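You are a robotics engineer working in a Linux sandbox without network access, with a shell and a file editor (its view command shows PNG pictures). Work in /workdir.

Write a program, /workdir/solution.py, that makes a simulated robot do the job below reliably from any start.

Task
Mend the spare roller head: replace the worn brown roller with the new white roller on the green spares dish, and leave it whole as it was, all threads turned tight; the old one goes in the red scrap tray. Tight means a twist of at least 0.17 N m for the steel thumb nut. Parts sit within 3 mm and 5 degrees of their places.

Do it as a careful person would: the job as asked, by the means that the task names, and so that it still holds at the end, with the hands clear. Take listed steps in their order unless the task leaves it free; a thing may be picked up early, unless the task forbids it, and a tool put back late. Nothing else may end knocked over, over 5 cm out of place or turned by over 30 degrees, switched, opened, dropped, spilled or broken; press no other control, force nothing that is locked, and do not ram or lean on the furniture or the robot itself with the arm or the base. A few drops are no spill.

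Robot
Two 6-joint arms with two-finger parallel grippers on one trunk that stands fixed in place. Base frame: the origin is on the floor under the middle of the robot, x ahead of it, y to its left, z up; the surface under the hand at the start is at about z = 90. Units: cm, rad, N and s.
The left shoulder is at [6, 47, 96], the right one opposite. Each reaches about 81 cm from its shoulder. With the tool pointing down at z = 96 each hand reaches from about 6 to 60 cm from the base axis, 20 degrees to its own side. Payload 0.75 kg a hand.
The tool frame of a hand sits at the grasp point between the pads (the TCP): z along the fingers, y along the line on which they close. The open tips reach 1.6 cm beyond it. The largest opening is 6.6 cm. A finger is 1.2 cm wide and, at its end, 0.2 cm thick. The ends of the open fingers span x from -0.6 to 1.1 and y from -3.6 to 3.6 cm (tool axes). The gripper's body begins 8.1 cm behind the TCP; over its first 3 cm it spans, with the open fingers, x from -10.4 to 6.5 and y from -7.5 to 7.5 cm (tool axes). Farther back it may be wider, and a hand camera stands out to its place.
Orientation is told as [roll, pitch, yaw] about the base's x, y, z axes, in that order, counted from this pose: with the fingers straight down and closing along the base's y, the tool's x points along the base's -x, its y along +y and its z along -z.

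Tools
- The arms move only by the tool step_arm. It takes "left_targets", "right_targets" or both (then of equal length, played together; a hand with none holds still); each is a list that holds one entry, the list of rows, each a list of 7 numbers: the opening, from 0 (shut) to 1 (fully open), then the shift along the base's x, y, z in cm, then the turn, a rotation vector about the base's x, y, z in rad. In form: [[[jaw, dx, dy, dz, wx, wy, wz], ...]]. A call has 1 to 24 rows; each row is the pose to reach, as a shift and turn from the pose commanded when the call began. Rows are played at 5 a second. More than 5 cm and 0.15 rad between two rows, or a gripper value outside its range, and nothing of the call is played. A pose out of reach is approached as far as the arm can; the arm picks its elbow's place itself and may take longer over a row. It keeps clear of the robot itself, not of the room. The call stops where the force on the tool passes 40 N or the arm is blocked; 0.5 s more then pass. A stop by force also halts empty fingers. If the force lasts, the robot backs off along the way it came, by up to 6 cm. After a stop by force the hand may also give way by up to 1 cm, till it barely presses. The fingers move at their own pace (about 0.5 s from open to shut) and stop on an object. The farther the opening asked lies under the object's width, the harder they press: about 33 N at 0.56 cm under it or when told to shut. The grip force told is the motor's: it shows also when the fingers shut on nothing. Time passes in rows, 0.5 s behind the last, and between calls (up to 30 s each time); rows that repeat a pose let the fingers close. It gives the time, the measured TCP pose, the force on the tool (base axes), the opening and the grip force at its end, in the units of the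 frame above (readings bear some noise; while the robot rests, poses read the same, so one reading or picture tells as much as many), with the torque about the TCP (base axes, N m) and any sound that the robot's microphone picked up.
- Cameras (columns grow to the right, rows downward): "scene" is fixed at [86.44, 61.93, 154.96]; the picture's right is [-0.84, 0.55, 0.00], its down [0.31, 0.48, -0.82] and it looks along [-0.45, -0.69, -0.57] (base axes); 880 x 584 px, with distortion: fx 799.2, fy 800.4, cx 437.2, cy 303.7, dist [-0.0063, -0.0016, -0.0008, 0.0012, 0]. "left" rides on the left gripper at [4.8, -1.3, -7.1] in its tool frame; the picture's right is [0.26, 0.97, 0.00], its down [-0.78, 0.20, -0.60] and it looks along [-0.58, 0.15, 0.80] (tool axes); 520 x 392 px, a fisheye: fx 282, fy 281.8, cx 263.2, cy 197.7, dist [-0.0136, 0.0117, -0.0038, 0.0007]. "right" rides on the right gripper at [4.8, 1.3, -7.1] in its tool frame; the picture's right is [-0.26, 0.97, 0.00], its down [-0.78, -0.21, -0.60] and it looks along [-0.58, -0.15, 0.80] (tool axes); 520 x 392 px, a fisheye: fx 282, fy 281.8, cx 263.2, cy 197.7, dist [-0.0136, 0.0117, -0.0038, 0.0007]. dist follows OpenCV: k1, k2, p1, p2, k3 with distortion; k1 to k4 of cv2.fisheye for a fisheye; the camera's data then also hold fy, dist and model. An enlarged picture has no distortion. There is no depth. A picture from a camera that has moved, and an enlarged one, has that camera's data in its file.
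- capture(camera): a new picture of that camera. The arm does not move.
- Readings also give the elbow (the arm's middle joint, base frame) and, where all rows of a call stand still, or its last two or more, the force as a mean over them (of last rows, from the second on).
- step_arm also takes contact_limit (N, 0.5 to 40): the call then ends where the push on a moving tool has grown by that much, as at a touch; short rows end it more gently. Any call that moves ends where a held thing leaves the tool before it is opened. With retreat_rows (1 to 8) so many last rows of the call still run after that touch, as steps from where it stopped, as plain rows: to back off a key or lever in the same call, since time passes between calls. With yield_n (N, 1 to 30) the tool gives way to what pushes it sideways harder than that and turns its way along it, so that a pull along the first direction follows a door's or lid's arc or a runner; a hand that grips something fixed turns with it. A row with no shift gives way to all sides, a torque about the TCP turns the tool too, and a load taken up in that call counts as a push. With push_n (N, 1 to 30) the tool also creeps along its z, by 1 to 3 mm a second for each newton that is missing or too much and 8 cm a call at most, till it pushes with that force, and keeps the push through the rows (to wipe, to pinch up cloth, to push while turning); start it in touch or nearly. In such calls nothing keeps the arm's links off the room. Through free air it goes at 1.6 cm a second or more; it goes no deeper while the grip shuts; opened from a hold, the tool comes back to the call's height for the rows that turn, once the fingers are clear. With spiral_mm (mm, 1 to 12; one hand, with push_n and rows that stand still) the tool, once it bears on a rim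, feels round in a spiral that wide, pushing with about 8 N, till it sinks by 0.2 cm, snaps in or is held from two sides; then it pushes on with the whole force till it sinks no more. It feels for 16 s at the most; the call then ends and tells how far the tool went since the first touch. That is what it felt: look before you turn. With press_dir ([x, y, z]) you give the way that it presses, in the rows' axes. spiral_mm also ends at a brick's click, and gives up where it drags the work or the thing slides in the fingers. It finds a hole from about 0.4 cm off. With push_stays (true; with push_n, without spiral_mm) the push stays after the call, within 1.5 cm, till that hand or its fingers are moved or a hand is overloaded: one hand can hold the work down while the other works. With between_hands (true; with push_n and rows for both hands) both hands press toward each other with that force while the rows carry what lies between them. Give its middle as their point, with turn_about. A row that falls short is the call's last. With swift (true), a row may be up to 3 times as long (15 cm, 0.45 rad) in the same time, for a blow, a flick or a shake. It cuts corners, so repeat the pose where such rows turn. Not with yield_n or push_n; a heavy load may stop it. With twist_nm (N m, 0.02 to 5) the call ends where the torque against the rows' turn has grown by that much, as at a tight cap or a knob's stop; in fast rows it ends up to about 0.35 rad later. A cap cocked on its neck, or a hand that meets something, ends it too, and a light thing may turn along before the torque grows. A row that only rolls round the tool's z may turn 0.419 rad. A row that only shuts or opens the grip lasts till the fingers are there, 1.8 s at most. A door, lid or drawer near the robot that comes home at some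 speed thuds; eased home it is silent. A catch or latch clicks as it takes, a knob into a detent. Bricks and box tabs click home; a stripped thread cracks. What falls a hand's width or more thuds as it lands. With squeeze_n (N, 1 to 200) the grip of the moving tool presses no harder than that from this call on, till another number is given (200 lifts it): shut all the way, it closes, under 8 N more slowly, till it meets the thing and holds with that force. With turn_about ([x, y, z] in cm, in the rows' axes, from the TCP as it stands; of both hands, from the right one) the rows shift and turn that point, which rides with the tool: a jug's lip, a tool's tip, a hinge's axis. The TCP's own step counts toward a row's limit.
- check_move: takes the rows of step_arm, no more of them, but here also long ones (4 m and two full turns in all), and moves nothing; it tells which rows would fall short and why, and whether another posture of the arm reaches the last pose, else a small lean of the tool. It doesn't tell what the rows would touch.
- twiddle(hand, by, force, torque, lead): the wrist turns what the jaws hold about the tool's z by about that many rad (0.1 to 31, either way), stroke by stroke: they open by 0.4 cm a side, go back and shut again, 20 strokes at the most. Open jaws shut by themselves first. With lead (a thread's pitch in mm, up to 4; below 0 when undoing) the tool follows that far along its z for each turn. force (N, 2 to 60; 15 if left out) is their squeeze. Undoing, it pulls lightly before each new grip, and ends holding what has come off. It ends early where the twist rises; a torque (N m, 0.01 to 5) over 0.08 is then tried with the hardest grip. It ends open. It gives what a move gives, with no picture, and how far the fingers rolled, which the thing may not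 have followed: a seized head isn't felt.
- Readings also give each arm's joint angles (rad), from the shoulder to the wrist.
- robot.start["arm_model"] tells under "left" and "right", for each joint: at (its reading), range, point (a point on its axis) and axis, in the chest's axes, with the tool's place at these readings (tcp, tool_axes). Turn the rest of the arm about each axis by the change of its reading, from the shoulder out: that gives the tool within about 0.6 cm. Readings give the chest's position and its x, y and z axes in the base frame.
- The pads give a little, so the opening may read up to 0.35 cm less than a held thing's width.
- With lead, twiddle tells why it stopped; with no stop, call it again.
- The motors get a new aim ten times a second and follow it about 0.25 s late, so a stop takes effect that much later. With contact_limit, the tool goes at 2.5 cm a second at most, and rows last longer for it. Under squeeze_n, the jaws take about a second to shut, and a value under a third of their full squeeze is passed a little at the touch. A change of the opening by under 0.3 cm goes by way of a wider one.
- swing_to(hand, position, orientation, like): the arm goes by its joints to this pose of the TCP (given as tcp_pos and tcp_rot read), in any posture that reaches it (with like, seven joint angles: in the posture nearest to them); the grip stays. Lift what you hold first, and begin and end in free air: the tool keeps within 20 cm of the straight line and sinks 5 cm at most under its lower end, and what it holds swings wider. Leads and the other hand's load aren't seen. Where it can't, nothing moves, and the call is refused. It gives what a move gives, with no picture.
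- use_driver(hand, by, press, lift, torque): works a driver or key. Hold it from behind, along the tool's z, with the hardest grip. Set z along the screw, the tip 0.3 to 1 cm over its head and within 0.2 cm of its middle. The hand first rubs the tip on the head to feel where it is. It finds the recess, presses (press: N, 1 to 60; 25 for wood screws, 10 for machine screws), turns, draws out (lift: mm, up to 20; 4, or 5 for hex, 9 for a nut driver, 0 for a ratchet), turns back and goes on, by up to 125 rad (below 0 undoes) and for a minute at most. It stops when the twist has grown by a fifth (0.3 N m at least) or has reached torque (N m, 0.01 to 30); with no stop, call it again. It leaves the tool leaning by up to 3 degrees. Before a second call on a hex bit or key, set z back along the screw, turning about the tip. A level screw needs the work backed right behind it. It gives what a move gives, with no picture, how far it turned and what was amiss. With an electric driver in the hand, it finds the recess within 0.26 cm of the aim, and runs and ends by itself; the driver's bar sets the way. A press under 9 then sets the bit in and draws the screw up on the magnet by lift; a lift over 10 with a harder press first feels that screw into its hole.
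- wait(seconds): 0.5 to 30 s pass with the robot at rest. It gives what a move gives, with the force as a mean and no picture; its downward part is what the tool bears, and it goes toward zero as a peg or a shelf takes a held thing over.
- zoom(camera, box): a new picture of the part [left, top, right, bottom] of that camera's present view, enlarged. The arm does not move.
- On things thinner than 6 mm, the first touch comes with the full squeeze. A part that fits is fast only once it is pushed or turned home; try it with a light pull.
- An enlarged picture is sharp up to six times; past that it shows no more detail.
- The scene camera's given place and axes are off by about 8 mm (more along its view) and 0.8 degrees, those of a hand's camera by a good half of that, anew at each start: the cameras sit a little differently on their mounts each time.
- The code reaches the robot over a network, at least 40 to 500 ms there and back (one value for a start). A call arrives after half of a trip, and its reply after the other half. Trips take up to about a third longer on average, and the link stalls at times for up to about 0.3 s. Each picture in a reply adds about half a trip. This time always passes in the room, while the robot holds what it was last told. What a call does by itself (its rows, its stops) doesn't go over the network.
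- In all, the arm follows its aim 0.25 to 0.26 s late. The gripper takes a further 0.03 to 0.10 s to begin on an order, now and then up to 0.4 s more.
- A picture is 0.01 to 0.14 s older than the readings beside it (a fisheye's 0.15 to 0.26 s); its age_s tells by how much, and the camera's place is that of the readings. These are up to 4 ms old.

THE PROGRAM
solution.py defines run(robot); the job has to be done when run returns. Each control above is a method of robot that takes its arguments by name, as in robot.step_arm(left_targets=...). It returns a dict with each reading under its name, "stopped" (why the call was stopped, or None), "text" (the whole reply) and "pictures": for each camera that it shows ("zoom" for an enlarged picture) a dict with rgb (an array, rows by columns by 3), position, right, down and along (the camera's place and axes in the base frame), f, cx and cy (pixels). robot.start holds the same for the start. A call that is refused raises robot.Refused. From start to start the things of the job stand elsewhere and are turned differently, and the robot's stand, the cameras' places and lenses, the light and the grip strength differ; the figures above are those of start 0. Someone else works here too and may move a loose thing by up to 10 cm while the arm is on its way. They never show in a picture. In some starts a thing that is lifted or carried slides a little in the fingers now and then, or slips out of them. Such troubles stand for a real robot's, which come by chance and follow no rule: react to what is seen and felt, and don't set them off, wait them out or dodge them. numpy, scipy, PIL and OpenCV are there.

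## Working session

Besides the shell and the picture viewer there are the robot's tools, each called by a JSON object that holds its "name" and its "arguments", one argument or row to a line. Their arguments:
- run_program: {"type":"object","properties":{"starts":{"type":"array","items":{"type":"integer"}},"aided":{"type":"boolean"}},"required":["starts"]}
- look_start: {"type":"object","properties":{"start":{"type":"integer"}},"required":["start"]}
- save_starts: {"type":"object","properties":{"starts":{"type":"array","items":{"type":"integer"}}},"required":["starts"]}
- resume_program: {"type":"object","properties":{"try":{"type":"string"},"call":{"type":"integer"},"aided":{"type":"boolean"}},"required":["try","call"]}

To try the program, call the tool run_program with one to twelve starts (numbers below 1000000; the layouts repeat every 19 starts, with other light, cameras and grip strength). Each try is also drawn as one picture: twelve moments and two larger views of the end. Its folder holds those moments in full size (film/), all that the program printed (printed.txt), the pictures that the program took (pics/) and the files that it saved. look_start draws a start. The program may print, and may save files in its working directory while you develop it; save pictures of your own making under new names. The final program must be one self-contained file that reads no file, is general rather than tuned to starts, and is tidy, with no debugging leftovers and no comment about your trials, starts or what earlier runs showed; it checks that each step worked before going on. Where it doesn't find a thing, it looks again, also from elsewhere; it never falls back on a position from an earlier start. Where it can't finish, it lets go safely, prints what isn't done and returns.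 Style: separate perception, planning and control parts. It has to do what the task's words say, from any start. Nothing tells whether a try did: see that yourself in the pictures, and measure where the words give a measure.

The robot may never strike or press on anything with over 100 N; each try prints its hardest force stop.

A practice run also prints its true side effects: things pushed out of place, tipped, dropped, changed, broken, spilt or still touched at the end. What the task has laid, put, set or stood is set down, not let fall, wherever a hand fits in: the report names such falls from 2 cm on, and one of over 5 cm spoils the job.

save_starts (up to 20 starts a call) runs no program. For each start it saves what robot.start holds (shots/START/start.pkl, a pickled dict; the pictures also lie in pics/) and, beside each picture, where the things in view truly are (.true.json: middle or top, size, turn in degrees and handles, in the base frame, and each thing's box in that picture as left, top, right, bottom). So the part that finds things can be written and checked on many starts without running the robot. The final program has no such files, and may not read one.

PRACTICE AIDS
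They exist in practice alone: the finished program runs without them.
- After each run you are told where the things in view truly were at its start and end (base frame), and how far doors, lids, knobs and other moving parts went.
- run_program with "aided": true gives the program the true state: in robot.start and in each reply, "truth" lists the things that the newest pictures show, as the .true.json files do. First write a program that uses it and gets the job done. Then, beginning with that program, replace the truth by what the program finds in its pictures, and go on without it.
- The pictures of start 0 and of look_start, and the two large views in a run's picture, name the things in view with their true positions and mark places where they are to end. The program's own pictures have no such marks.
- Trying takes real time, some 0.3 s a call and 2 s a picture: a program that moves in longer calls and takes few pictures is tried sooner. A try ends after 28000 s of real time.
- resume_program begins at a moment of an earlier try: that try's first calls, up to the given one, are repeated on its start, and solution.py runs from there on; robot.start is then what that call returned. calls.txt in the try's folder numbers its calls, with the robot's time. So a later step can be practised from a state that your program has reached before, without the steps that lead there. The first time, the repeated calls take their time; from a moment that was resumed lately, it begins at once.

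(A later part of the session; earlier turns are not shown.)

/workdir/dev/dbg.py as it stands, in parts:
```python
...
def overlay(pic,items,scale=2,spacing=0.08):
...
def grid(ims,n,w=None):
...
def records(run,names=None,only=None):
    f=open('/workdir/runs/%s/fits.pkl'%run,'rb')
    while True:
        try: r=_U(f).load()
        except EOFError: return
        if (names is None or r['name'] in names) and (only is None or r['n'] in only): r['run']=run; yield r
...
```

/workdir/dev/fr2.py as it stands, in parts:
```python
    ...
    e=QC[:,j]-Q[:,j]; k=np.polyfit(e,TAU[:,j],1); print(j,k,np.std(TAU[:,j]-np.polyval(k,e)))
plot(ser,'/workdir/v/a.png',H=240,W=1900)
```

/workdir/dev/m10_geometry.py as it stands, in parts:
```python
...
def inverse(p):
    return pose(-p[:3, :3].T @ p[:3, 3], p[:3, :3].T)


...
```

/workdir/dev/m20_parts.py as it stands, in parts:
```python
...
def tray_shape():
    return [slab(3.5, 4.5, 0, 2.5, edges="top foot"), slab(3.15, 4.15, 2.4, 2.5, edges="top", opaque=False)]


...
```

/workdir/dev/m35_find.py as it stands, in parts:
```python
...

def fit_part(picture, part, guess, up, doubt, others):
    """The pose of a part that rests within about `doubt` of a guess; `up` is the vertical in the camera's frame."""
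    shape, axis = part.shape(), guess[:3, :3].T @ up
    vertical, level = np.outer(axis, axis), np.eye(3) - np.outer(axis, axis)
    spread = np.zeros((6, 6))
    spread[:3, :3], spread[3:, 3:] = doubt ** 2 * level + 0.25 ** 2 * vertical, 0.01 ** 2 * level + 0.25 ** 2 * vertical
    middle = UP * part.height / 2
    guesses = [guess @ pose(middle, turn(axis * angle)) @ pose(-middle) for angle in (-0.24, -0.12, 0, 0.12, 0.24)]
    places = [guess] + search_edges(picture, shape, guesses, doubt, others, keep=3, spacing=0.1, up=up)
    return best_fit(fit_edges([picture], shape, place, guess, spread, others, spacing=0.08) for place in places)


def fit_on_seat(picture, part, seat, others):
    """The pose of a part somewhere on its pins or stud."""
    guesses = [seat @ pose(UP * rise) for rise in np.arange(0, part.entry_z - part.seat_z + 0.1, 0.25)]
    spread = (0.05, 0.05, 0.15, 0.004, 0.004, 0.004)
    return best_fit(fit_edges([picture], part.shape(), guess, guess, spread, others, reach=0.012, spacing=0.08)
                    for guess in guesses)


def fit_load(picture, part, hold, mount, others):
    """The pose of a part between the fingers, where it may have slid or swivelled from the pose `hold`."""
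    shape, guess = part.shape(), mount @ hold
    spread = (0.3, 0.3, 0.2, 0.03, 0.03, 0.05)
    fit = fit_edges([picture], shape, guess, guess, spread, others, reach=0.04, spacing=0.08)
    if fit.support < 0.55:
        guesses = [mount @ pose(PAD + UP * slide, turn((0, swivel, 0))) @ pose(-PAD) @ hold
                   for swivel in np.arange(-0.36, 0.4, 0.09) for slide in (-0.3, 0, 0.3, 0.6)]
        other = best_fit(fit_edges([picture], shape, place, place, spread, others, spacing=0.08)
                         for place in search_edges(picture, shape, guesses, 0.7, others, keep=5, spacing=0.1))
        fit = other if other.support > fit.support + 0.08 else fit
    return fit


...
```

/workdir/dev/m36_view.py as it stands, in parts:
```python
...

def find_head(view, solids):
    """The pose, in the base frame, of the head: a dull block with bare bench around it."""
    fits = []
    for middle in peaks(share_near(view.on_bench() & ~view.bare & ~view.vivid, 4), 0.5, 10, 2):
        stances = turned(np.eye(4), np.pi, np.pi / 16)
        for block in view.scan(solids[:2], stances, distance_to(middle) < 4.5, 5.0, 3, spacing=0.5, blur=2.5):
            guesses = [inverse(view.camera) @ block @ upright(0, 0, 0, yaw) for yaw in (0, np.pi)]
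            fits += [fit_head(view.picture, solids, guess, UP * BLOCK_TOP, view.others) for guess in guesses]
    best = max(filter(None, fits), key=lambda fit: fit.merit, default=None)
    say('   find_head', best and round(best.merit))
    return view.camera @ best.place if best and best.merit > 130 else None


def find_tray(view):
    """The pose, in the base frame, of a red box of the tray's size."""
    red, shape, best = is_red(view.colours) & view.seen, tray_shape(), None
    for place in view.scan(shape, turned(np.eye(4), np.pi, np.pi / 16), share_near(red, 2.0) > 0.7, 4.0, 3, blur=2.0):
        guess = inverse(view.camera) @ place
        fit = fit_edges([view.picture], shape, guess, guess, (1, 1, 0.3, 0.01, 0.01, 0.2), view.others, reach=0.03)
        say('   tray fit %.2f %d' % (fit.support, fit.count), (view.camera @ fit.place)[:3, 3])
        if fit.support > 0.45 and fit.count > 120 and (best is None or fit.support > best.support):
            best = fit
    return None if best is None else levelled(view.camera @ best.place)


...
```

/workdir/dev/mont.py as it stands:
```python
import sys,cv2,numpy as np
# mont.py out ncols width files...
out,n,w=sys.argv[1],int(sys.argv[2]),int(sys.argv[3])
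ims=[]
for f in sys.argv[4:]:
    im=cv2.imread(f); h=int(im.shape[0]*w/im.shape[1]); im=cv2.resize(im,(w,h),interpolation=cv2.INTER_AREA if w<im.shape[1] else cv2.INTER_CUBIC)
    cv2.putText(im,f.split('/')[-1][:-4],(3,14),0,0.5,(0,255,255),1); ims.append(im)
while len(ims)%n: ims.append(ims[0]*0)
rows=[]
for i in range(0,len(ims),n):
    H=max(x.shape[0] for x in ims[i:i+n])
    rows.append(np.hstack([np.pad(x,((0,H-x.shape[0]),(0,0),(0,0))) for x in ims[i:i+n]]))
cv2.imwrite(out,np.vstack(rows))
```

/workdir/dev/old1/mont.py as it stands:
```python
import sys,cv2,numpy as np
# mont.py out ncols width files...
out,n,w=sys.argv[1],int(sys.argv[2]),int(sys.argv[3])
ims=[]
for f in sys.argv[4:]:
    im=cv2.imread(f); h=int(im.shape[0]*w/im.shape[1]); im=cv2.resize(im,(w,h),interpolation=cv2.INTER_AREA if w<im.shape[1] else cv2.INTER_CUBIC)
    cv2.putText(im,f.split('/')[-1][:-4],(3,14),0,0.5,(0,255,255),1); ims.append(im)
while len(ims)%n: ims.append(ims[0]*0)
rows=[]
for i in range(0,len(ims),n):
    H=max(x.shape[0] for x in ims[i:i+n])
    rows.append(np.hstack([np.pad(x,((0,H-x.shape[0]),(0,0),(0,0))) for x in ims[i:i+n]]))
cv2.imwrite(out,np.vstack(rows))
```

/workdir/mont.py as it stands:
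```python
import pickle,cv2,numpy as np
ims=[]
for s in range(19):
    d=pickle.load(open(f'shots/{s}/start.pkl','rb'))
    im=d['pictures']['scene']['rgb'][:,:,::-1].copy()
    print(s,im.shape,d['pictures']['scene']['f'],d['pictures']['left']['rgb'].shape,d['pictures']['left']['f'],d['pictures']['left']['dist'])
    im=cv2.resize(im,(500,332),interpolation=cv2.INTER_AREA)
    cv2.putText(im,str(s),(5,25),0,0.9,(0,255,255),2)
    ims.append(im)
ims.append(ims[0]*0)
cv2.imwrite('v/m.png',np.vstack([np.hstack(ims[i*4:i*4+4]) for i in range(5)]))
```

```bash
cd /workdir/runs; sed -n '/^STEP 10/,$p' 026_start10/log.txt | cut -c1-190 | grep -v "^      s\|colour" | head -70
```

```text
STEP 10 screw the thumb nut on tight | call 340 t 600 real 910
   grasp thumb nut left cost 0.02 roll 0.01 lean 0.00 crowd 0.00
   part thumb nut sup 0.65 195 tilt 0.00 [34.336 17.761 89.981] [-0.117 -0.151 -0.044  0.001 -0.007 -0.019] #57
   gripped thumb nut 2.35 33.1
   lifted [-0.046  0.052  1.274] of 1.00 [-0.2  0.5 -3.3] 2.35
   load thumb nut sup 0.53 159 [-0.08   0.041  0.104 -0.011  0.007 -0.   ] 2.35 #58
   release cost 0.31 roll 0.11 tilt 0.00
   head sup 0.61 578 [-0.217  0.095  0.006] [0.597 0.544 0.477] True #59
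   load thumb nut sup 0.61 158 [ 0.04  -0.012 -0.002 -0.008 -0.017 -0.001] 2.35 #60
   hover [0.03  0.005 0.263 0.009 0.001 0.001]
   felt  [-0.004  0.018 -0.328  0.02   0.01   0.008]
   on stud 0.67
   grip [-0.029  0.064 -0.041] 2.38 [0.01 0.06 0.01] 98.8/-62 98.2/-57
   stroke -2.93 [ 0.059 -0.038 -0.124] 2.36 [-0.2  0.2 -0.2] [-0.16 -0.08  0.05] None 98.8/132 98.2/-57
   head sup 0.55 853 [ 0.012 -0.125  0.042] [-0.433  0.142 -0.014] True #61
   seat thumb nut sup 0.63 195 [-0.038  0.046  0.603  0.    -0.001 -0.   ] #62
   grip [0.017 0.057 0.018] 2.42 [-0.04  0.12  0.09] 98.8/132 98.2/-57
   stroke -5.60 [ 0.011  0.062 -0.036] 2.41 [-1.   3.8  0. ] [-0.07 -0.14  0.06] None 98.7/170 98.2/-57
   grip [-0.023  0.152  0.055] 2.41 [ 0.   -0.11  0.09] 98.7/169 98.2/-57
   stroke -5.59 [-0.08   0.095  0.001] 2.41 [-0.6  1.6  0.3] [-0.13  0.01  0.04] None 98.6/-150 98.2/-57
   grip [ 0.026 -0.041  0.072] 2.4 [-0.07 -0.01  0.03] 98.6/-150 98.2/-57
   stroke -5.59 [ 0.077 -0.003  0.005] 2.4 [-1.6  1.4 -1.6] [-0.16  0.02  0.04] None 98.5/-108 98.2/-57
   grip [0.007 0.07  0.01 ] 2.42 [0.12 0.11 0.11] 98.5/-108 98.2/-57
   stroke -5.60 [-0.018  0.071 -0.002] 2.41 [-0.5  2.   2. ] [-0.14  0.04  0.07] None 98.4/-70 98.2/-57
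   grip [0.044 0.012 0.07 ] 2.44 [-0.1  -0.07 -0.03] 98.4/-70 98.2/-57
   stroke -5.59 [0.008 0.027 0.028] 2.4 [-0.3 -0.8  3.8] [-0.03  0.05  0.08] None 98.4/-27 98.2/-57
   grip [ 0.037 -0.04  -0.008] 2.36 [-0.08  0.   -0.01] 98.4/-27 98.2/-57
   stroke -5.59 [ 0.085  0.039 -0.029] 2.36 [-0.7  0.6  0.7] [-0.03  0.08  0.06] None 98.3/14 98.2/-57
   grip [ 0.026 -0.061  0.09 ] 2.41 [-0.02 -0.02 -0.04] 98.3/13 98.2/-57
   stroke -5.59 [0.007 0.078 0.035] 2.41 [-1.8  2.4  0.1] [ 0.01 -0.02  0.09] None 98.2/-79 98.2/-57
   grip [0.047 0.008 0.071] 2.41 [-0.13 -0.15  0.02] 98.2/-79 98.2/-57
   stroke -5.60 [ 0.158  0.679 -0.046] 1.3 [-3.5  5.8  3.4] [ 0.   -0.04  0.1 ] None 98.2/-89 98.2/-65
   truth#396 roller(30.7,7.5,94.7)/80/0 roller(34.1,6.2,94.7)/-82/0 roller(33.6,9.7,94.7)/-82/0 plate(32.8,7.8,96.8)/-82/0 cover(32.8,7.7,97.0)/-82/0 nut(32.0,13.0,98.2)/-74/0 nut(33.5,2.7,9
SETBACK the fingers missed a thumb nut | call 396 t 732 real 1115
   head sup 0.43 986 [-0.107  3.223  0.01 ] [3.655 0.482 8.97 ] True #63
   seat thumb nut sup 0.22 190 [ 0.074  0.109  0.036 -0.001  0.001  0.   ] #64
   truth#401 roller(30.7,7.5,94.7)/80/0 roller(34.1,6.2,94.7)/-82/0 roller(33.6,9.7,94.7)/-82/0 plate(32.8,7.8,96.8)/-82/0 cover(32.8,7.7,97.0)/-82/0 nut(32.0,13.0,98.2)/-74/0 nut(33.5,2.7,9
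SETBACK a thumb nut is not on its stud | call 401 t 740 real 1126
   head sup 0.51 1216 [ 0.126 -0.403 -0.011] [-0.536 -0.254 -0.646] False #65
   seat thumb nut sup 0.58 197 [-0.053  0.066 -0.045  0.001 -0.002 -0.   ] #66
   head sup 0.55 846 [-0.034 -0.024  0.071] [-0.866 -0.305 -0.374] False #67
   seat thumb nut sup 0.60 194 [-0.007  0.026  0.024 -0.001 -0.001  0.   ] #68
   grip [-0.048  0.056  0.121] 2.43 [-0.1  -0.1   0.17] 98.2/-74 98.2/-49
   stroke -5.59 [ 0.036 -0.005  0.116] 2.4 [ 0.4 -1.   0.6] [-0.02  0.02  0.28] None 98.2/-75 98.2/-49
   grip [-0.035  0.086  0.169] 2.43 [-0.09 -0.08  0.11] 98.2/-75 98.2/-49
   stroke -5.59 [-0.038  0.537  0.2  ] 1.33 [-5.7  7.9  1.6] [-0.01 -0.03  0.16] None 98.2/-85 98.2/-56
   truth#418 roller(32.3,9.9,94.7)/107/0 roller(35.9,10.2,94.7)/-55/0 roller(33.8,13.1,94.7)/-55/0 plate(34.0,11.1,96.8)/-54/0 cover(34.0,11.0,97.0)/-54/0 nut(31.0,15.3,98.2)/-51/0 nut(37.0,
SETBACK the fingers missed a thumb nut | call 418 t 777 real 1185
   #69 fit_head
   truth#422 roller(32.3,9.9,94.7)/107/0 roller(35.9,10.2,94.7)/-55/0 roller(33.8,13.1,94.7)/-55/0 plate(34.0,11.1,96.8)/-54/0 cover(34.0,11.0,97.0)/-54/0 nut(31.0,15.3,98.2)/-51/0 nut(37.0,
SETBACK the roller head is not where it was | call 422 t 785 real 1193
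GAVE UP the roller head is not where it was
   truth#422 roller(32.3,9.9,94.7)/107/0 roller(35.9,10.2,94.7)/-55/0 roller(33.8,13.1,94.7)/-55/0 plate(34.0,11.1,96.8)/-54/0 cover(34.0,11.0,97.0)/-54/0 nut(31.0,15.3,98.2)/-51/0 nut(37.0,
STEP end | call 422 t 785 real 1193
```

```bash
cd /workdir/runs; for s in 0 7 10 12 3; do echo "== $s"; sed -n '/^STEP 9/,$p' 026_start$s/log.txt | grep -E "^   (grip |stroke)|^STEP|truth" | grep -B3 -A1 -E "stopped in|stroke -[01]\." | grep -v "truth\|STEP" | sed 's/stopped in row \([0-9]*\) (left hand): the torque grew by the amount asked; the commanded pose is now the mea/STOP\1/' | cut -c1-150; done
```

```text
== 0
   grip [ 0.005 -0.076 -0.012] 2.39 [-0.11  0.17 -0.01] 98.4/-16
   stroke -5.58 [ 0.033 -0.014 -0.093] 2.39 [ 0.5 -0.1 -0.4] [-0.06  0.13  0.11] None 98.3/23
   grip [-0.009 -0.05   0.025] 2.41 [0.02 0.14 0.02] 98.3/24
   stroke -2.45 [ 0.516 -0.261  0.025] 2.4 [ 1.6 -1.8  0.6] [-0.08  0.   -0.11] STOP7 98.2/-67
   grip [ 0.04   0.065 -0.264] 2.31 [ 0.16  0.05 -0.03] 98.2/-67
   stroke -0.19 [ 0.061  0.044 -0.263] 2.32 [ 0.3  0.7 -0.6] [-0.02  0.07 -0.22] STOP4 98.2/-74
--
   grip [0.036 0.014 0.02 ] 2.39 [-0.06 -0.07  0.14] 98.2/-39 98.2/-74
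   stroke -5.60 [ 0.004 -0.014  0.008] 2.45 [-0.3  0.8  0.2] [0.05 0.08 0.11] None 98.2/-41 98.2/-74
   grip [ 0.007  0.034 -0.039] 2.35 [-0.14  0.02  0.12] 98.2/-41 98.2/-74
   stroke -5.60 [ 0.663 -0.143  0.085] 2.13 [ 1.3 -1.   2. ] [-0.02  0.13  0.04] stopped in row 14 (left hand): the torque grew by the amount asked; t
   grip [-0.045  0.084  0.089] 2.4 [ 0.13 -0.18  0.  ] 98.2/-40 98.2/-72
   stroke -0.33 [0.007 0.055 0.091] 2.34 [ 1.4 -1.7  1.8] [ 0.01  0.16 -0.29] STOP5 98.2/-44 98.2/-72
== 7
   grip [ 0.006 -0.004  0.195] 2.45 [0.   0.03 0.09] 98.3/40
   stroke -5.59 [ 0.008 -0.015  0.26 ] 2.4 [ 1.6 -1.4  1.4] [0.05 0.05 0.05] None 98.3/70
   grip [ 0.057 -0.124  0.187] 2.45 [-0.02 -0.05  0.03] 98.3/70
   stroke -2.83 [-0.076  0.513  0.191] 0.0 [ 2.5 -5.2  7. ] [ 0.12  0.07 -0.06] stopped in row 9 (left hand): the held thing left the tool; the comman
   grip [-0.009 -0.005  0.123] 2.41 [0.08 0.13 0.01] 98.2/35
   stroke -0.70 [0.413 0.675 0.034] 2.4 [-0.4  2.7  2.8] [ 0.09  0.04 -0.23] STOP3 98.2/28
   grip [ 0.002 -0.031 -0.081] 2.36 [0.12 0.04 0.03] 98.2/28
   stroke -0.09 [ 0.006 -0.019 -0.065] 2.37 [ 1.7 -0.3  0.5] [ 0.1   0.02 -0.23] STOP3 98.2/25
--
   grip [-0.03   0.012  0.065] 2.38 [-0.04  0.13  0.05] 98.2/-84 98.2/16
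   stroke -5.60 [ 0.779 -0.38   0.274] 1.06 [  9.9 -10.3   1.5] [-0.04 -0.1   0.09] None 98.2/-81 98.2/22
   grip [-0.435 -0.291  0.051] 2.38 [ 0.05  0.17 -0.05] 98.2/-81 98.2/21
   stroke -1.29 [-1.938 -1.226  0.104] 0.0 [ 2.4 -2.4  0.6] [ 0.09  0.03 -0.05] stopped in row 4 (left hand): the held thing left the tool; the comman
   grip [ 0.    -0.032  0.081] 2.4 [-0.02  0.11  0.06] 98.2/-82 98.2/21
   stroke -0.14 [0.    0.041 0.068] 2.51 [-1.7  1.5  0. ] [ 0.    0.   -0.12] STOP2 98.2/-80 98.2/21
   grip [ 0.015 -0.077  0.001] 2.37 [ 0.24  0.05 -0.01] 98.2/-80 98.2/21
   stroke -0.41 [ 0.02  -0.082  0.004] 2.34 [ 1.5  0.8 -0.4] [-0.01  0.1  -0.31] STOP7 98.2/-85 98.2/21
== 10
   grip [-0.056  0.028  0.191] 2.39 [-0.08 -0.07  0.04] 98.4/6
   stroke -5.59 [-0.075  0.006  0.17 ] 2.44 [ 0.8 -1.9  1.7] [-0.03  0.03  0.06] None 98.3/42
   grip [-0.046 -0.058  0.043] 2.44 [-0.02 -0.03 -0.1 ] 98.3/42
   stroke -1.94 [ 0.157 -0.04   0.083] 2.41 [ 1.2 -1.7  0.8] [ 0.08  0.05 -0.06] STOP6 98.2/-51
   grip [-0.102  0.085 -0.032] 2.34 [-0.1   0.04 -0.12] 98.2/-51
   stroke -0.26 [-0.099  0.179 -0.065] 2.31 [ 1.8 -4.   3.9] [ 0.12  0.23 -0.23] STOP5 98.2/-57
== 12
   grip [ 0.037 -0.033 -0.031] 2.47 [ 0.02  0.21 -0.11] 98.4/1
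   stroke -5.58 [ 0.002  0.023 -0.127] 2.43 [-3.   2.2 -3.6] [-0.08  0.    0.02] None 98.3/44
   grip [ 0.006 -0.053 -0.1  ] 2.37 [-0.14  0.   -0.08] 98.3/44
   stroke -1.94 [ 0.035  0.045 -0.103] 2.38 [-1.5  1.  -2.8] [-0.06 -0.09 -0.17] STOP6 98.2/-65
   grip [ 0.048 -0.068 -0.094] 2.38 [ 0.06 -0.15 -0.03] 98.2/-65
   stroke -0.29 [ 0.017 -0.039 -0.094] 2.34 [ 3.4 -1.6  3.8] [ 0.04  0.07 -0.28] STOP5 98.2/-72
--
   grip [ 0.025  0.011 -0.003] 2.42 [0.03 0.09 0.09] 98.3/33 98.2/-72
   stroke -5.60 [-0.048 -0.008 -0.004] 2.42 [-1.3 -0.2  0.2] [-0.05  0.05  0.12] None 98.2/-64 98.2/-72
   grip [ 0.046 -0.05   0.012] 2.39 [0.   0.03 0.02] 98.2/-64 98.2/-72
   stroke -0.08 [ 0.037 -0.025  0.014] 2.42 [-0.3  0.3 -0.5] [-0.04  0.   -0.13] STOP2 98.2/-65 98.2/-72
   grip [ 0.027 -0.004  0.041] 2.38 [ 0.04 -0.17  0.05] 98.2/-65 98.2/-72
   stroke -0.50 [ 0.09  -0.135  0.06 ] 2.32 [ 0.8 -0.2  2.1] [ 0.03  0.07 -0.24] STOP8 98.2/-73 98.2/-72
== 3
   grip [-0.073 -0.065  0.063] 2.42 [0.01 0.32 0.  ] 98.3/-14
   stroke -5.60 [-0.042 -0.083  0.075] 2.4 [-2.2  1.2  0.3] [-0.11  0.01  0.1 ] None 98.2/16
   grip [-0.113  0.024  0.182] 2.47 [0.08 0.22 0.03] 98.2/16
   stroke -0.85 [-0.234 -0.3    0.193] 2.53 [-2.9  3.3 -0.3] [ 0.03  0.01 -0.11] STOP3 98.2/-3
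   grip [ 0.003 -0.02  -0.052] 2.32 [-0.05 -0.22  0.06] 98.2/-3
   stroke -0.14 [-0.008 -0.02  -0.04 ] 2.32 [-2.1  3.6 -3. ] [-0.04 -0.12 -0.28] STOP3 98.2/-10
```

```bash
cd /workdir/runs; f(){ grep -v "^      s\|colour" $1/log.txt | grep -B$3 -A$4 -m1 "$2" | cut -c1-$5; echo ------; }; f 026_start7 "SETBACK something" 16 26 150; f 026_start0 "SETBACK the cover" 22 22 130
```

```text
   head sup 0.67 1031 [-0.085 -0.03  -0.013] [-0.094 -0.168  0.094] False #23
   grasp worn roller right cost 2.02 roll -0.79 lean 0.44 crowd 0.00
   head sup 0.68 678 [-0.178  0.252  0.181] [ 0.883 -0.442 -0.059] False #24
   gripped worn roller 1.41 32.2
   lifted [0.027 0.048 1.349] of 3.50 [-3.1 -6.3 -2.2] 1.38
   lifted [0.013 0.037 2.53 ] of 3.50 [-1.6 -4.7 -3.3] 1.38
   lifted [0.046 0.013 4.06 ] of 3.50 [-1.2 -4.4 -0.3] 1.38
   load worn roller sup 0.60 128 [-0.007 -0.083 -1.177 -0.     0.012 -0.01 ] 1.38 #25
   tray fit 0.58 309 [42.886 -8.597 89.118] #25
   tray fit 0.52 316 [42.412 -8.546 90.164] #25
   tray fit 0.42 277 [42.692 -9.658 90.181] #25
   release cost 0.45 roll 0.04 tilt 0.00
   load worn roller sup 0.63 127 [-0.006 -0.     0.004 -0.009 -0.003 -0.001] 1.38 #27
   went -0.00
   down [ 0.303  0.617  0.969  0.017 -0.021  0.005]
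   truth#186 roller(33.4,-13.2,91.1)/141/0 roller(39.1,3.2,94.7)/-90/0 roller(39.0,6.8,94.7)/-90/0 plate(49.4,36.5,91.0)/-58/0 cover(46.2,28.0,90.4)/-
SETBACK something is under the worn roller | call 186 t 357 real 531
   spot cost 0.74 [ 41.2 -20.4  90. ]
   spot cost 0.74 [ 41.2 -20.4  90. ]
   release cost 0.45 roll -0.06 tilt 0.00
   load worn roller sup 0.67 130 [-0.069 -0.011  0.059  0.007 -0.024 -0.   ] 1.38 #28
   went 0.01
   down [ 0.1    0.158  0.19   0.004 -0.003 -0.009]
   grasp worn roller right cost 0.16 roll -0.12 lean 0.00 crowd 0.00
   part worn roller sup 0.81 171 tilt 0.00 [ 41.388 -20.107  90.119] [ 0.089  0.135 -0.071  0.    -0.007  0.003] #29
   gripped worn roller 1.41 32.7
   lifted [-0.049  0.044  1.11 ] of 1.00 [ 2.5  0.2 -2.4] 1.41
   load worn roller sup 0.60 103 [ 0.059  0.09  -0.179  0.005  0.041  0.   ] 1.41 #30
   tray fit 0.54 360 [42.952 -8.586 89.492] #30
   tray fit 0.49 380 [42.376 -8.423 89.203] #30
   tray fit 0.58 362 [42.963 -8.574 89.265] #30
   release cost 0.05 roll -0.01 tilt 0.00
   load worn roller sup 0.66 107 [-0.043  0.011  0.133  0.009 -0.041  0.   ] 1.41 #32
   went 0.00
   down [ 0.31   0.15   0.796  0.013 -0.009 -0.005]
   truth#207 roller(33.4,-13.2,91.1)/141/0 roller(39.1,3.2,94.7)/-90/0 roller(39.0,6.8,94.7)/-90/0 plate(49.4,36.5,91.0)/-58/0 cover(46.2,28.0,90.4)/-
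SETBACK something is under the worn roller | call 207 t 387 real 584
   spot cost 0.74 [ 42.4 -20.4  90. ]
   spot cost 0.74 [ 42.4 -20.4  90. ]
   release cost 0.03 roll -0.10 tilt 0.00
   load worn roller sup 0.70 103 [-0.004 -0.006  0.017 -0.005 -0.002 -0.   ] 1.41 #33
   went 0.15
   down [ 0.121  0.011  0.094 -0.001  0.    -0.002]
------
   seat rotor plate sup 0.70 460 [ 0.016  0.003 -0.001 -0.001  0.002  0.   ] #38
   truth#221 roller(35.9,15.0,94.7)/-51/0 roller(39.0,13.2,94.7)/-90/0 roller(39.1,16.8,94.7)/-90/0 plate(38.0,15.0,96.8)/-90/0 co
STEP 8 put the cover on | call 221 t 407 real 621
   grasp cover left cost 1.44 roll -0.61 lean nan crowd 1.24
   part cover sup 0.46 851 tilt 0.00 [43.45  28.335 90.146] [ 0.08   0.019  0.027 -0.017  0.027 -0.   ] #39
   gripped cover 5.15 32.9
   lifted [-0.172  0.12   0.982] of 1.00 [-0.3  0.2 -3.9] 5.15
   load cover sup 0.50 747 [-0.179  0.043 -0.042 -0.007 -0.027 -0.005] 5.15 #40
   release cost 0.37 roll -0.75 tilt 0.00
   head sup 0.51 702 [ 0.024  0.019 -0.019] [-0.052 -0.076 -0.223] False #41
   load cover sup 0.53 747 [-0.001 -0.053 -0.006 -0.001 -0.002 -0.   ] 5.15 #42
   hover [-0.024 -0.08   0.172  0.001 -0.01   0.001]
   felt  [-0.037  0.091 -0.538  0.019  0.001  0.003]
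   gap 1.36 [-3.5  4.4 -2.7]
   gap 0.75 [ 1.1 -1.5  6. ]
   gap 0.47 [-3.2  3.3  5.9]
   gap 0.45 [-3.4  3.1  4.4]
   gap 0.44 [-2.4  3.8  4.9]
   went 0.00
   load cover sup 0.50 746 [ 0.053 -0.062 -0.091 -0.035  0.046 -0.009] 5.09 #43
   gap 0.34
   truth#247 roller(35.9,15.0,94.7)/-51/0 roller(39.0,13.2,94.7)/-90/0 roller(39.1,16.8,94.7)/-90/0 plate(38.0,14.9,96.8)/-90/0 co
SETBACK the cover does not go all the way down | call 247 t 459 real 705
   spot cost 1.57 [44.8 39.2 90. ]
   spot cost 1.57 [44.8 39.2 90. ]
   release cost 0.16 roll -0.04 tilt 0.00
   load cover sup 0.40 727 [ 0.113 -0.054  0.729 -0.009  0.014 -0.003] 5.09 #44
   went 0.02
   down [ 0.091  0.12   0.657 -0.    -0.005  0.001]
   grasp cover left cost 0.12 roll -0.07 lean 0.00 crowd 0.00
   part cover sup 0.54 897 tilt 0.00 [44.583 39.143 90.23 ] [-0.308 -0.177 -0.427 -0.015  0.008  0.023] #45
   gripped cover 5.3 33.2
   lifted [-0.139  0.037  1.002] of 1.00 [ 0.5 -0.7 -4.1] 5.3
   load cover sup 0.82 785 [ 0.007 -0.15  -0.223 -0.01   0.006  0.004] 5.3 #46
   release cost 0.13 roll -0.77 tilt 0.00
   head sup 0.48 714 [ 0.007 -0.006  0.049] [ 0.095 -0.337 -0.074] True #47
   load cover sup 0.65 769 [-0.063  0.028  0.12   0.016 -0.004  0.01 ] 5.3 #48
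   hover [-0.056  0.01   0.348  0.033 -0.003 -0.005]
   felt  [ 0.025  0.027 -0.633  0.051  0.009  0.   ]
   gap 1.27 [ 0.5 -0.6  1.3]
   gap 0.37 [0.8 0.1 5.2]
   gap 0.07 [ 0.5 -0.3  9.3]
   went -0.00
   load cover sup 0.77 794 [ 0.056 -0.082 -0.101 -0.067  0.005 -0.011] 5.3 #49
   gap -0.03
------
```

```bash
cd /workdir/runs; grep -v "^      s\|colour" 026_start3/log.txt | sed -n '/^STEP 10/,/nowhere/p' | cut -c1-150 | head -64; grep -A1 "truth#" 026_start3/log.txt | grep -B1 SETBACK | grep -o "nut([^ ]*" | tr '\n' ' '
```

```text
STEP 10 screw the thumb nut on tight | call 353 t 724 real 991
   grasp thumb nut left cost 10.78 roll -0.05 lean 0.80 crowd 0.62
   part thumb nut sup 0.67 222 tilt 3.14 [41.049 28.927 91.894] [ 0.269 -0.047  0.284 -0.001 -0.008  0.004] #67
   gripped thumb nut 2.32 33.1
   lifted [-0.326  0.634  0.894] of 1.00 [ 0.5  1.  -3.5] 2.32
   load thumb nut sup 0.62 155 [-0.08  -0.232  0.023  0.023 -0.006  0.   ] 2.32 #68
   spot cost 0.06 [40.8 29.6 90. ]
   release cost 6.32 roll 0.94 tilt 1.57
   load thumb nut sup 0.59 156 [-0.085 -0.007  0.013  0.    -0.003 -0.   ] 2.32 #69
   went 0.37
   went 0.03
   down [-0.012  0.24  -0.231 -0.022  0.019 -0.007]
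   part thumb nut sup 0.25 194 tilt 0.00 [40.718 29.469 89.84 ] [-0.293  0.304 -0.16  -0.002  0.001  0.054] #70
   part thumb nut sup 0.19 179 tilt 0.00 [42.39 68.59 90.02] [-0.579  0.49   0.02  -0.001  0.    -0.001] #71
   part thumb nut sup 0.26 194 tilt 0.00 [40.758 29.573 89.992] [ 0.152 -0.295 -0.008 -0.    -0.001 -0.053] #72
   part thumb nut sup 0.00 0 tilt 1.57 [59.672 18.393 91.227] [ 0. -0. -0. -0. -0. -0.] #73
   part thumb nut sup 0.00 0 tilt 1.57 [60.746 17.828 91.227] [ 0. -0. -0. -0. -0. -0.] #74
   part thumb nut sup 0.28 239 tilt 3.14 [40.727 29.51  91.513] [-0.14  -0.142 -0.087 -0.     0.002 -0.071] #75
   part thumb nut sup 0.14 228 tilt 3.14 [43.645 68.721 91.789] [0.236 0.271 0.189 0.001 0.    0.018] #76
   part thumb nut sup 0.23 200 tilt 0.00 [40.57  29.798 90.081] [-0.026 -0.571  0.081 -0.     0.003 -0.012] #77
   part thumb nut sup 0.18 222 tilt 0.00 [71.494 55.704 89.97 ] [ 0.403 -0.607 -0.03  -0.001  0.001 -0.001] #78
   part thumb nut sup 0.22 213 tilt 0.00 [42.571 71.087 89.658] [-0.424 -0.494 -0.342  0.006  0.003 -0.042] #79
   part thumb nut sup 0.00 0 tilt 1.57 [58.575 36.033 91.227] [ 0. -0. -0.  0. -0. -0.] #80
   part thumb nut sup 0.00 0 tilt 1.57 [60.112 35.447 91.227] [ 0. -0. -0.  0. -0. -0.] #81
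   part thumb nut sup 0.23 244 tilt 3.14 [40.782 29.599 91.656] [ 0.085 -0.53   0.056  0.003  0.004  0.037] #82
   part thumb nut sup 0.19 238 tilt 3.14 [43.382 72.348 91.612] [ 0.245  0.228  0.012 -0.002  0.    -0.003] #83
   part thumb nut sup 0.13 215 tilt 0.00 [43.404 68.615 89.885] [-0.323 -0.19  -0.115 -0.001  0.    -0.073] #84
   part thumb nut sup 0.19 214 tilt 0.00 [42.791 67.41  89.962] [-0.094 -0.382 -0.038  0.002  0.001 -0.   ] #85
   part thumb nut sup 0.00 0 tilt 1.57 [64.523 64.793 91.227] [-0.  0. -0.  0. -0.  0.] #86
   part thumb nut sup 0.00 0 tilt 1.57 [65.008 66.118 91.227] [ 0.  0. -0.  0. -0.  0.] #87
   part thumb nut sup 0.18 234 tilt 3.14 [43.537 70.15  91.641] [-0.004  0.755  0.041  0.001  0.    -0.001] #88
   part thumb nut sup 0.00 0 tilt 3.14 [61.606 56.555 91.6  ] [-0.  0. -0. -0. -0. -0.] #89
   part thumb nut sup 0.29 218 tilt 0.00 [70.465  9.888 89.93 ] [ 0.512 -0.015 -0.07  -0.004 -0.003  0.068] #90
   part thumb nut sup 0.22 234 tilt 3.14 [70.648 10.278 91.765] [ 0.4   -0.174  0.165 -0.002  0.001  0.001] #91
   part thumb nut sup 0.27 199 tilt 0.00 [40.801 29.288 89.923] [ 0.011  0.384 -0.077 -0.     0.001  0.015] #92
   part thumb nut sup 0.21 222 tilt 0.00 [68.063  3.426 90.006] [ 0.343 -0.176  0.006 -0.002 -0.001  0.031] #93
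   part thumb nut sup 0.00 0 tilt 0.00 [45.931 -0.231 90.   ] [-0. -0. -0.  0.  0.  0.] #94
   part thumb nut sup 0.00 0 tilt 1.57 [57.285  0.184 91.227] [-0. -0.  0.  0. -0.  0.] #95
   part thumb nut sup 0.00 0 tilt 1.57 [55.284  1.445 91.227] [-0. -0.  0.  0. -0.  0.] #96
   part thumb nut sup 0.28 244 tilt 3.14 [40.92  29.586 91.56 ] [-0.115 -0.003 -0.04   0.001 -0.001 -0.082] #97
   part thumb nut sup 0.00 0 tilt 3.14 [46.096  0.153 91.6  ] [ 0. -0.  0.  0. -0.  0.] #98
   part thumb nut sup 0.29 210 tilt 0.00 [40.582 29.192 90.167] [ 0.519  1.087  0.167 -0.001 -0.003 -0.047] #99
   part thumb nut sup 0.28 210 tilt 0.00 [40.609 29.26  90.082] [ 0.103  0.549  0.082 -0.001 -0.002 -0.031] #100
   part thumb nut sup 0.00 0 tilt 3.14 [48.218 10.486 91.6  ] [-0.  0.  0.  0.  0. -0.] #101
   part thumb nut sup 0.16 246 tilt 3.14 [40.012 28.172 91.711] [-0.177 -0.21   0.111 -0.002 -0.004 -0.001] #102
   part thumb nut sup 0.30 221 tilt 0.00 [67.975  3.422 90.123] [0.069 0.114 0.123 0.003 0.005 0.05 ] #103
   part thumb nut sup 0.00 0 tilt 0.00 [45.391  1.862 90.   ] [ 0. -0. -0.  0.  0. -0.] #104
   part thumb nut sup 0.28 223 tilt 0.00 [69.973  9.21  90.043] [ 0.237 -0.008  0.043  0.001  0.005  0.176] #105
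   part thumb nut sup 0.34 143 tilt 3.14 [51.652 -8.243 91.549] [ 0.382  0.398 -0.051 -0.001  0.002 -0.101] #106
   part thumb nut sup 0.12 199 tilt 0.00 [42.285 70.141 89.955] [-0.127 -0.052 -0.045 -0.    -0.    -0.   ] #107
   part thumb nut sup 0.23 208 tilt 0.00 [70.357 60.528 90.077] [-0.302  0.032  0.077  0.     0.002 -0.045] #108
   part thumb nut sup 0.29 212 tilt 0.00 [70.406 68.367 90.08 ] [ 0.109  0.127  0.08  -0.001  0.003 -0.002] #109
   part thumb nut sup 0.27 254 tilt 1.57 [38.199 69.08  91.247] [-0.178  0.298  0.02  -0.     0.001  0.028] #110
   part thumb nut sup 0.00 0 tilt 1.57 [61.013 54.752 91.227] [-0.  0. -0. -0.  0. -0.] #111
   part thumb nut sup 0.14 244 tilt 3.14 [42.787 71.649 91.681] [0.293 1.128 0.081 0.    0.005 0.   ] #112
   part thumb nut sup 0.06 244 tilt 3.14 [43.878 69.34  91.703] [-0.315 -0.218  0.103 -0.002  0.     0.035] #113
   part thumb nut sup 0.32 213 tilt 0.00 [40.569 30.37  90.087] [ 0.231 -0.685  0.087  0.001  0.002  0.001] #114
   part thumb nut sup 0.29 224 tilt 0.00 [71.303 56.077 89.987] [ 0.096 -0.264 -0.013  0.002 -0.001  0.   ] #115
   part thumb nut sup 0.25 225 tilt 0.00 [70.669 68.391 90.084] [ 0.139 -0.039  0.084  0.     0.002  0.197] #116
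   part thumb nut sup 0.00 0 tilt 1.57 [57.98  51.107 91.227] [ 0. -0. -0. -0.  0.  0.] #117
   part thumb nut sup 0.00 0 tilt 1.57 [60.19  50.654 91.227] [ 0. -0. -0. -0.  0.  0.] #118
   part thumb nut sup 0.24 238 tilt 3.14 [40.459 29.895 91.724] [-0.057 -0.428  0.124 -0.     0.007  0.128] #119
   part thumb nut sup 0.16 244 tilt 3.14 [42.19  69.517 91.519] [ 0.191 -0.801 -0.081  0.003 -0.002 -0.007] #120
   part thumb nut sup 0.27 199 tilt 0.00 [40.845 29.474 90.015] [ 0.114  0.014  0.015 -0.002 -0.     0.   ] #121
nut(40.7,28.8,90.8)/80/180 nut(43.0,4.8,98.2)/-90/0 nut(40.7,28.8,90.8)/80/180 nut(50.2,21.5,90.8)/21/0 nut(40.4,29.7,91.3)/121/90 nut(42.9,4.8,98.2)/-10/0 nut(40.4,29.7,91.3)/121/90 nut(42.9,4.8,98.2)/-10/0 nut(40.4,29.7,91.3)/121/90 nut(42.9,4.8,98.2)/-10/0 nut(40.4,29.7,91.3)/121/90 nut(42.9,4.8,98.2)/-10/0 
```

```bash
cd /workdir/dev; cat >> dbg.py <<'EOF'
def show(r,scale=1):
    a=r['args']; pic=a[0] if isinstance(a[0],Picture) else a[0].picture
    res=r['res']; items=[]
    if r['name'] in('fit_part','fit_on_seat','fit_load'): items=[(a[1].shape(),res.place,a[-1])]
    elif r['name']=='fit_head': items=[(a[1],res.place if res else a[2],a[-1])]
    elif r['name']=='find_tray' and res is not None: items=[(tray_shape(),inverse(a[0].camera)@res,a[0].others)]
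    elif r['name']=='find_head' and res is not None: items=[(a[1],inverse(a[0].camera)@res,a[0].others)]
    im=overlay(pic,items,2,0.1); im=cv2.resize(im,None,fx=scale/2,fy=scale/2,interpolation=cv2.INTER_AREA)
    cv2.putText(im,'%s #%d %s %s'%(r['run'][-7:],r['n'],r['name'],'%.2f'%res.support if hasattr(res,'support') else ''),(3,14),0,0.5,(0,255,255),1); return im
def showall(specs,out='/workdir/v/a.png',n=4,w=400):
    ims=[show(r) for run,ns in specs for r in records(run,only=ns)]
    cv2.imwrite(out,grid(ims,n,w))
EOF
python3 - <<'EOF'
exec(open('dbg.py').read())
showall([('026_start7',[25,26,27,30]),('026_start0',[39,40,43,44,45,46]),('026_start3',[69,70])])
EOF
```

```text
(no output)
```

View /workdir/v/a.png

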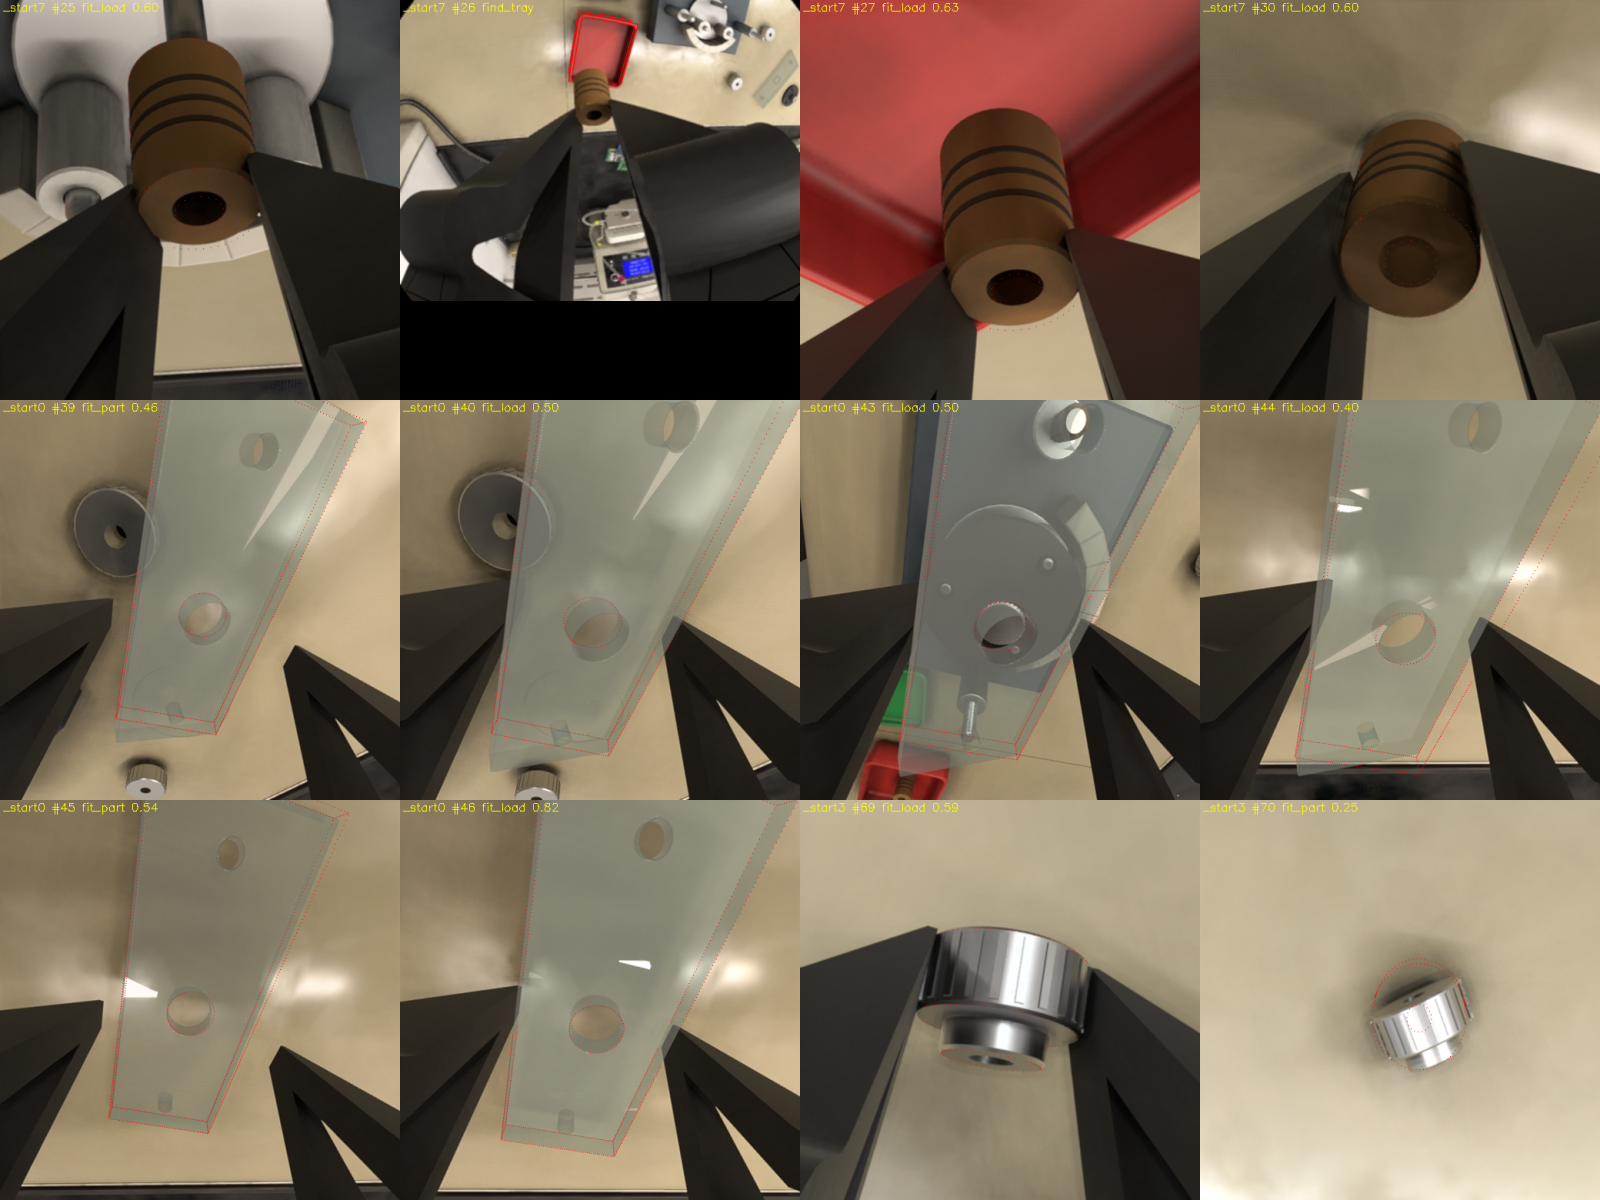

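```bash
cd /workdir/runs; grep -v "^      s\|colour" 026_start18/log.txt | sed -n '1,/^STEP 1/p' | cut -c1-150; grep "grasp new" 026_start18/log.txt | head -1; for r in 025_start7 025_start12 026_start0 026_start18 026_start3; do grep -n "held thing left" $r/log.txt | grep STOP | while read l; do n=$(echo $l | cut -d: -f1); echo "-- $r"; head -$n $r/log.txt | grep -v "^      s\|colour\|truth" | tail -4 | cut -c1-110; done; done
```

```text
STEP 0 find the head, the new roller and the scrap tray | call 0 t 0 real 0
   find_head 353 #-1
mount left 0.9741633444904731 [ 0.427 -0.317 -0.34  -0.003  0.002  0.003]
   head sup 0.55 1159 [-0.249 -0.086 -0.064] [ 1.871 -0.383 -0.198] True #1
   head sup 0.53 1156 [-0.051  0.003 -0.036] [ 0.069 -0.01  -0.165] False #2
   tray fit 0.55 327 [40.441 -5.285 89.404] #2
   tray fit 0.39 363 [40.616 -2.825 90.048] #2
   tray fit 0.55 327 [40.496 -5.286 89.421] #2
   part new roller sup 0.34 103 tilt 0.00 [43.575 -1.633 89.981] [ 0.009  0.277 -0.019  0.005 -0.002 -0.152] #4
   part new roller sup 0.00 0 tilt 0.00 [56.094  5.113 90.   ] [-0.  0.  0. -0.  0. -0.] #5
   part new roller sup 0.00 0 tilt 1.57 [61.164 35.354 90.8  ] [ 0. -0.  0.  0. -0.  0.] #6
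   part new roller sup 0.00 0 tilt 0.00 [59.23  20.671 90.   ] [ 0. -0. -0.  0.  0. -0.] #7
   part new roller sup 0.00 0 tilt 0.00 [56.94  22.001 90.   ] [ 0. -0. -0.  0.  0. -0.] #8
   part new roller sup 0.00 0 tilt 0.00 [55.438 57.723 90.   ] [ 0.  0. -0.  0.  0. -0.] #9
   part new roller sup 0.00 0 tilt 1.57 [59.196 19.442 90.8  ] [ 0. -0. -0. -0. -0. -0.] #10
   part new roller sup 0.00 0 tilt 1.57 [58.176 19.976 90.8  ] [ 0. -0. -0. -0. -0. -0.] #11
   part new roller sup 0.00 0 tilt 0.00 [60.653 19.31  90.   ] [ 0. -0. -0. -0. -0.  0.] #12
   part new roller sup 0.01 73 tilt 0.00 [60.717 20.72  89.989] [-0.264 -0.149 -0.011  0.    -0.     0.   ] #13
   part new roller sup 0.08 81 tilt 0.00 [67.467 42.485 90.003] [-0.046  0.282  0.003 -0.    -0.001  0.   ] #14
   part new roller sup 0.00 0 tilt 1.57 [64.23  42.646 90.8  ] [ 0.  0. -0. -0. -0.  0.] #15
   part new roller sup 0.00 0 tilt 1.57 [62.866 44.411 90.8  ] [ 0.  0. -0. -0. -0. -0.] #16
   part new roller sup 0.38 175 tilt 0.00 [68.093  9.593 89.86 ] [ 0.014  0.093 -0.14  -0.007 -0.002 -0.041] #17
   part new roller sup 0.30 175 tilt 0.00 [ 49.386 -26.716  90.009] [-0.089  0.048  0.009  0.    -0.004 -0.001] #18
   part new roller sup 0.61 176 tilt 1.57 [69.075 11.56  90.824] [-0.452  0.667  0.024  0.005 -0.002  0.17 ] #19
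   part new roller sup 0.44 175 tilt 1.57 [67.997 14.414 91.282] [-0.939  0.424  0.482 -0.004  0.002 -0.01 ] #20
   truth#39 roller(35.5,20.4,91.1)/62/0 roller(44.1,18.2,94.7)/-90/0 roller(44.1,21.8,94.7)/-90/0 plate(43.0,20.0,96.8)/-90/0 cover(43.0,20.0,97.0)/-9
STEP 1 take the thumb nut off | call 39 t 75 real 116
   grasp new roller left cost 28.02 roll 1.86 lean 0.80 crowd 0.00
-- 025_start7
   find_head []
   find_head []
   SOUND 276 ['heard: thud']
   STOP 276 stopped in row 15 (left hand): the held thing left the tool; the commanded pose is now the measure
-- 025_start12
   load thumb nut sup 0.03 156 [-0.28   0.011 -0.058 -0.    -0.009 -0.   ] 1.2
SETBACK the thumb nut does not sit well in the fingers | call 71 t 166 real 323
   spot cost 0.07 [48.4 33.2 90. ]
   STOP 72 stopped in row 1 (left hand): the held thing left the tool; the commanded pose is now the measured 
-- 026_start0
   lifted [-0.032  0.05   2.6  ] of 2.70 [ 1.2 -1.9 -1.9] 5.29
   load cover sup 0.79 782 [ 0.004 -0.056  0.023 -0.007  0.009  0.01 ] 5.29 #14
   spot cost 1.56 [44.8 39.2 90. ]
   STOP 132 stopped in row 13 (left hand): the held thing left the tool; the commanded pose is now the measure
-- 026_start18
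   lifted [-0.005  0.036  1.629] of 1.20 [-4.4  4.6 -3.4] 2.35
   load thumb nut sup 0.63 146 [-0.106  0.002  0.033  0.034  0.032 -0.   ] 2.35 #27
   spot cost 1.01 [52.8 24.4 90. ]
   STOP 134 stopped in row 7 (left hand): the held thing left the tool; the commanded pose is now the measured
-- 026_start3
   spot cost 0.60 [42.4 24.8 90. ]
   release cost 0.04 roll 0.12 tilt 0.00
   load thumb nut sup 0.48 49 [ 0.525 -0.518  0.623 -0.219 -0.264 -0.014] 1.2 #8
   STOP 72 stopped in row 1 (left hand): the held thing left the tool; the commanded pose is now the measured 
-- 026_start3
   head sup 0.45 977 [-0.104 -0.047 -0.   ] [-0.147  0.885 -0.468] True #19
   gripped cover 5.29 33.0
   lifted [-0.013 -0.011  1.452] of 2.70 [-3.2  4.7 -2.8] 5.29
   STOP 136 stopped in row 4 (left hand): the held thing left the tool; the commanded pose is now the measured
```

```bash
cd /workdir/runs; ls 026_start18/pics/*.png | head -40 | xargs -n1 basename | tr '\n' ' '; P=026_start18/pics; python3 ../dev/mont.py ../v/a.png 3 520 $(ls $P/*left.png | sed -n '6,10p') $(ls $P/*zoom.png | sed -n '17p')
```

```text
000_left.png 000_right.png 000_scene.png 005_left.png 008_left.png 010_zoom.png 013_left.png 015_left.png 018_left.png 019_zoom.png 021_zoom.png 022_zoom.png 024_left.png 026_zoom.png 027_zoom.png 028_zoom.png 030_zoom.png 031_zoom.png 033_left.png 034_zoom.png 036_zoom.png 037_zoom.png 038_zoom.png 039_zoom.png 042_left.png 043_zoom.png 044_zoom.png 046_zoom.png 047_zoom.png 049_left.png 052_left.png 053_zoom.png 101_zoom.png 103_left.png 106_zoom.png 114_left.png 115_zoom.png 165_zoom.png 172_left.png 173_zoom.png 
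```

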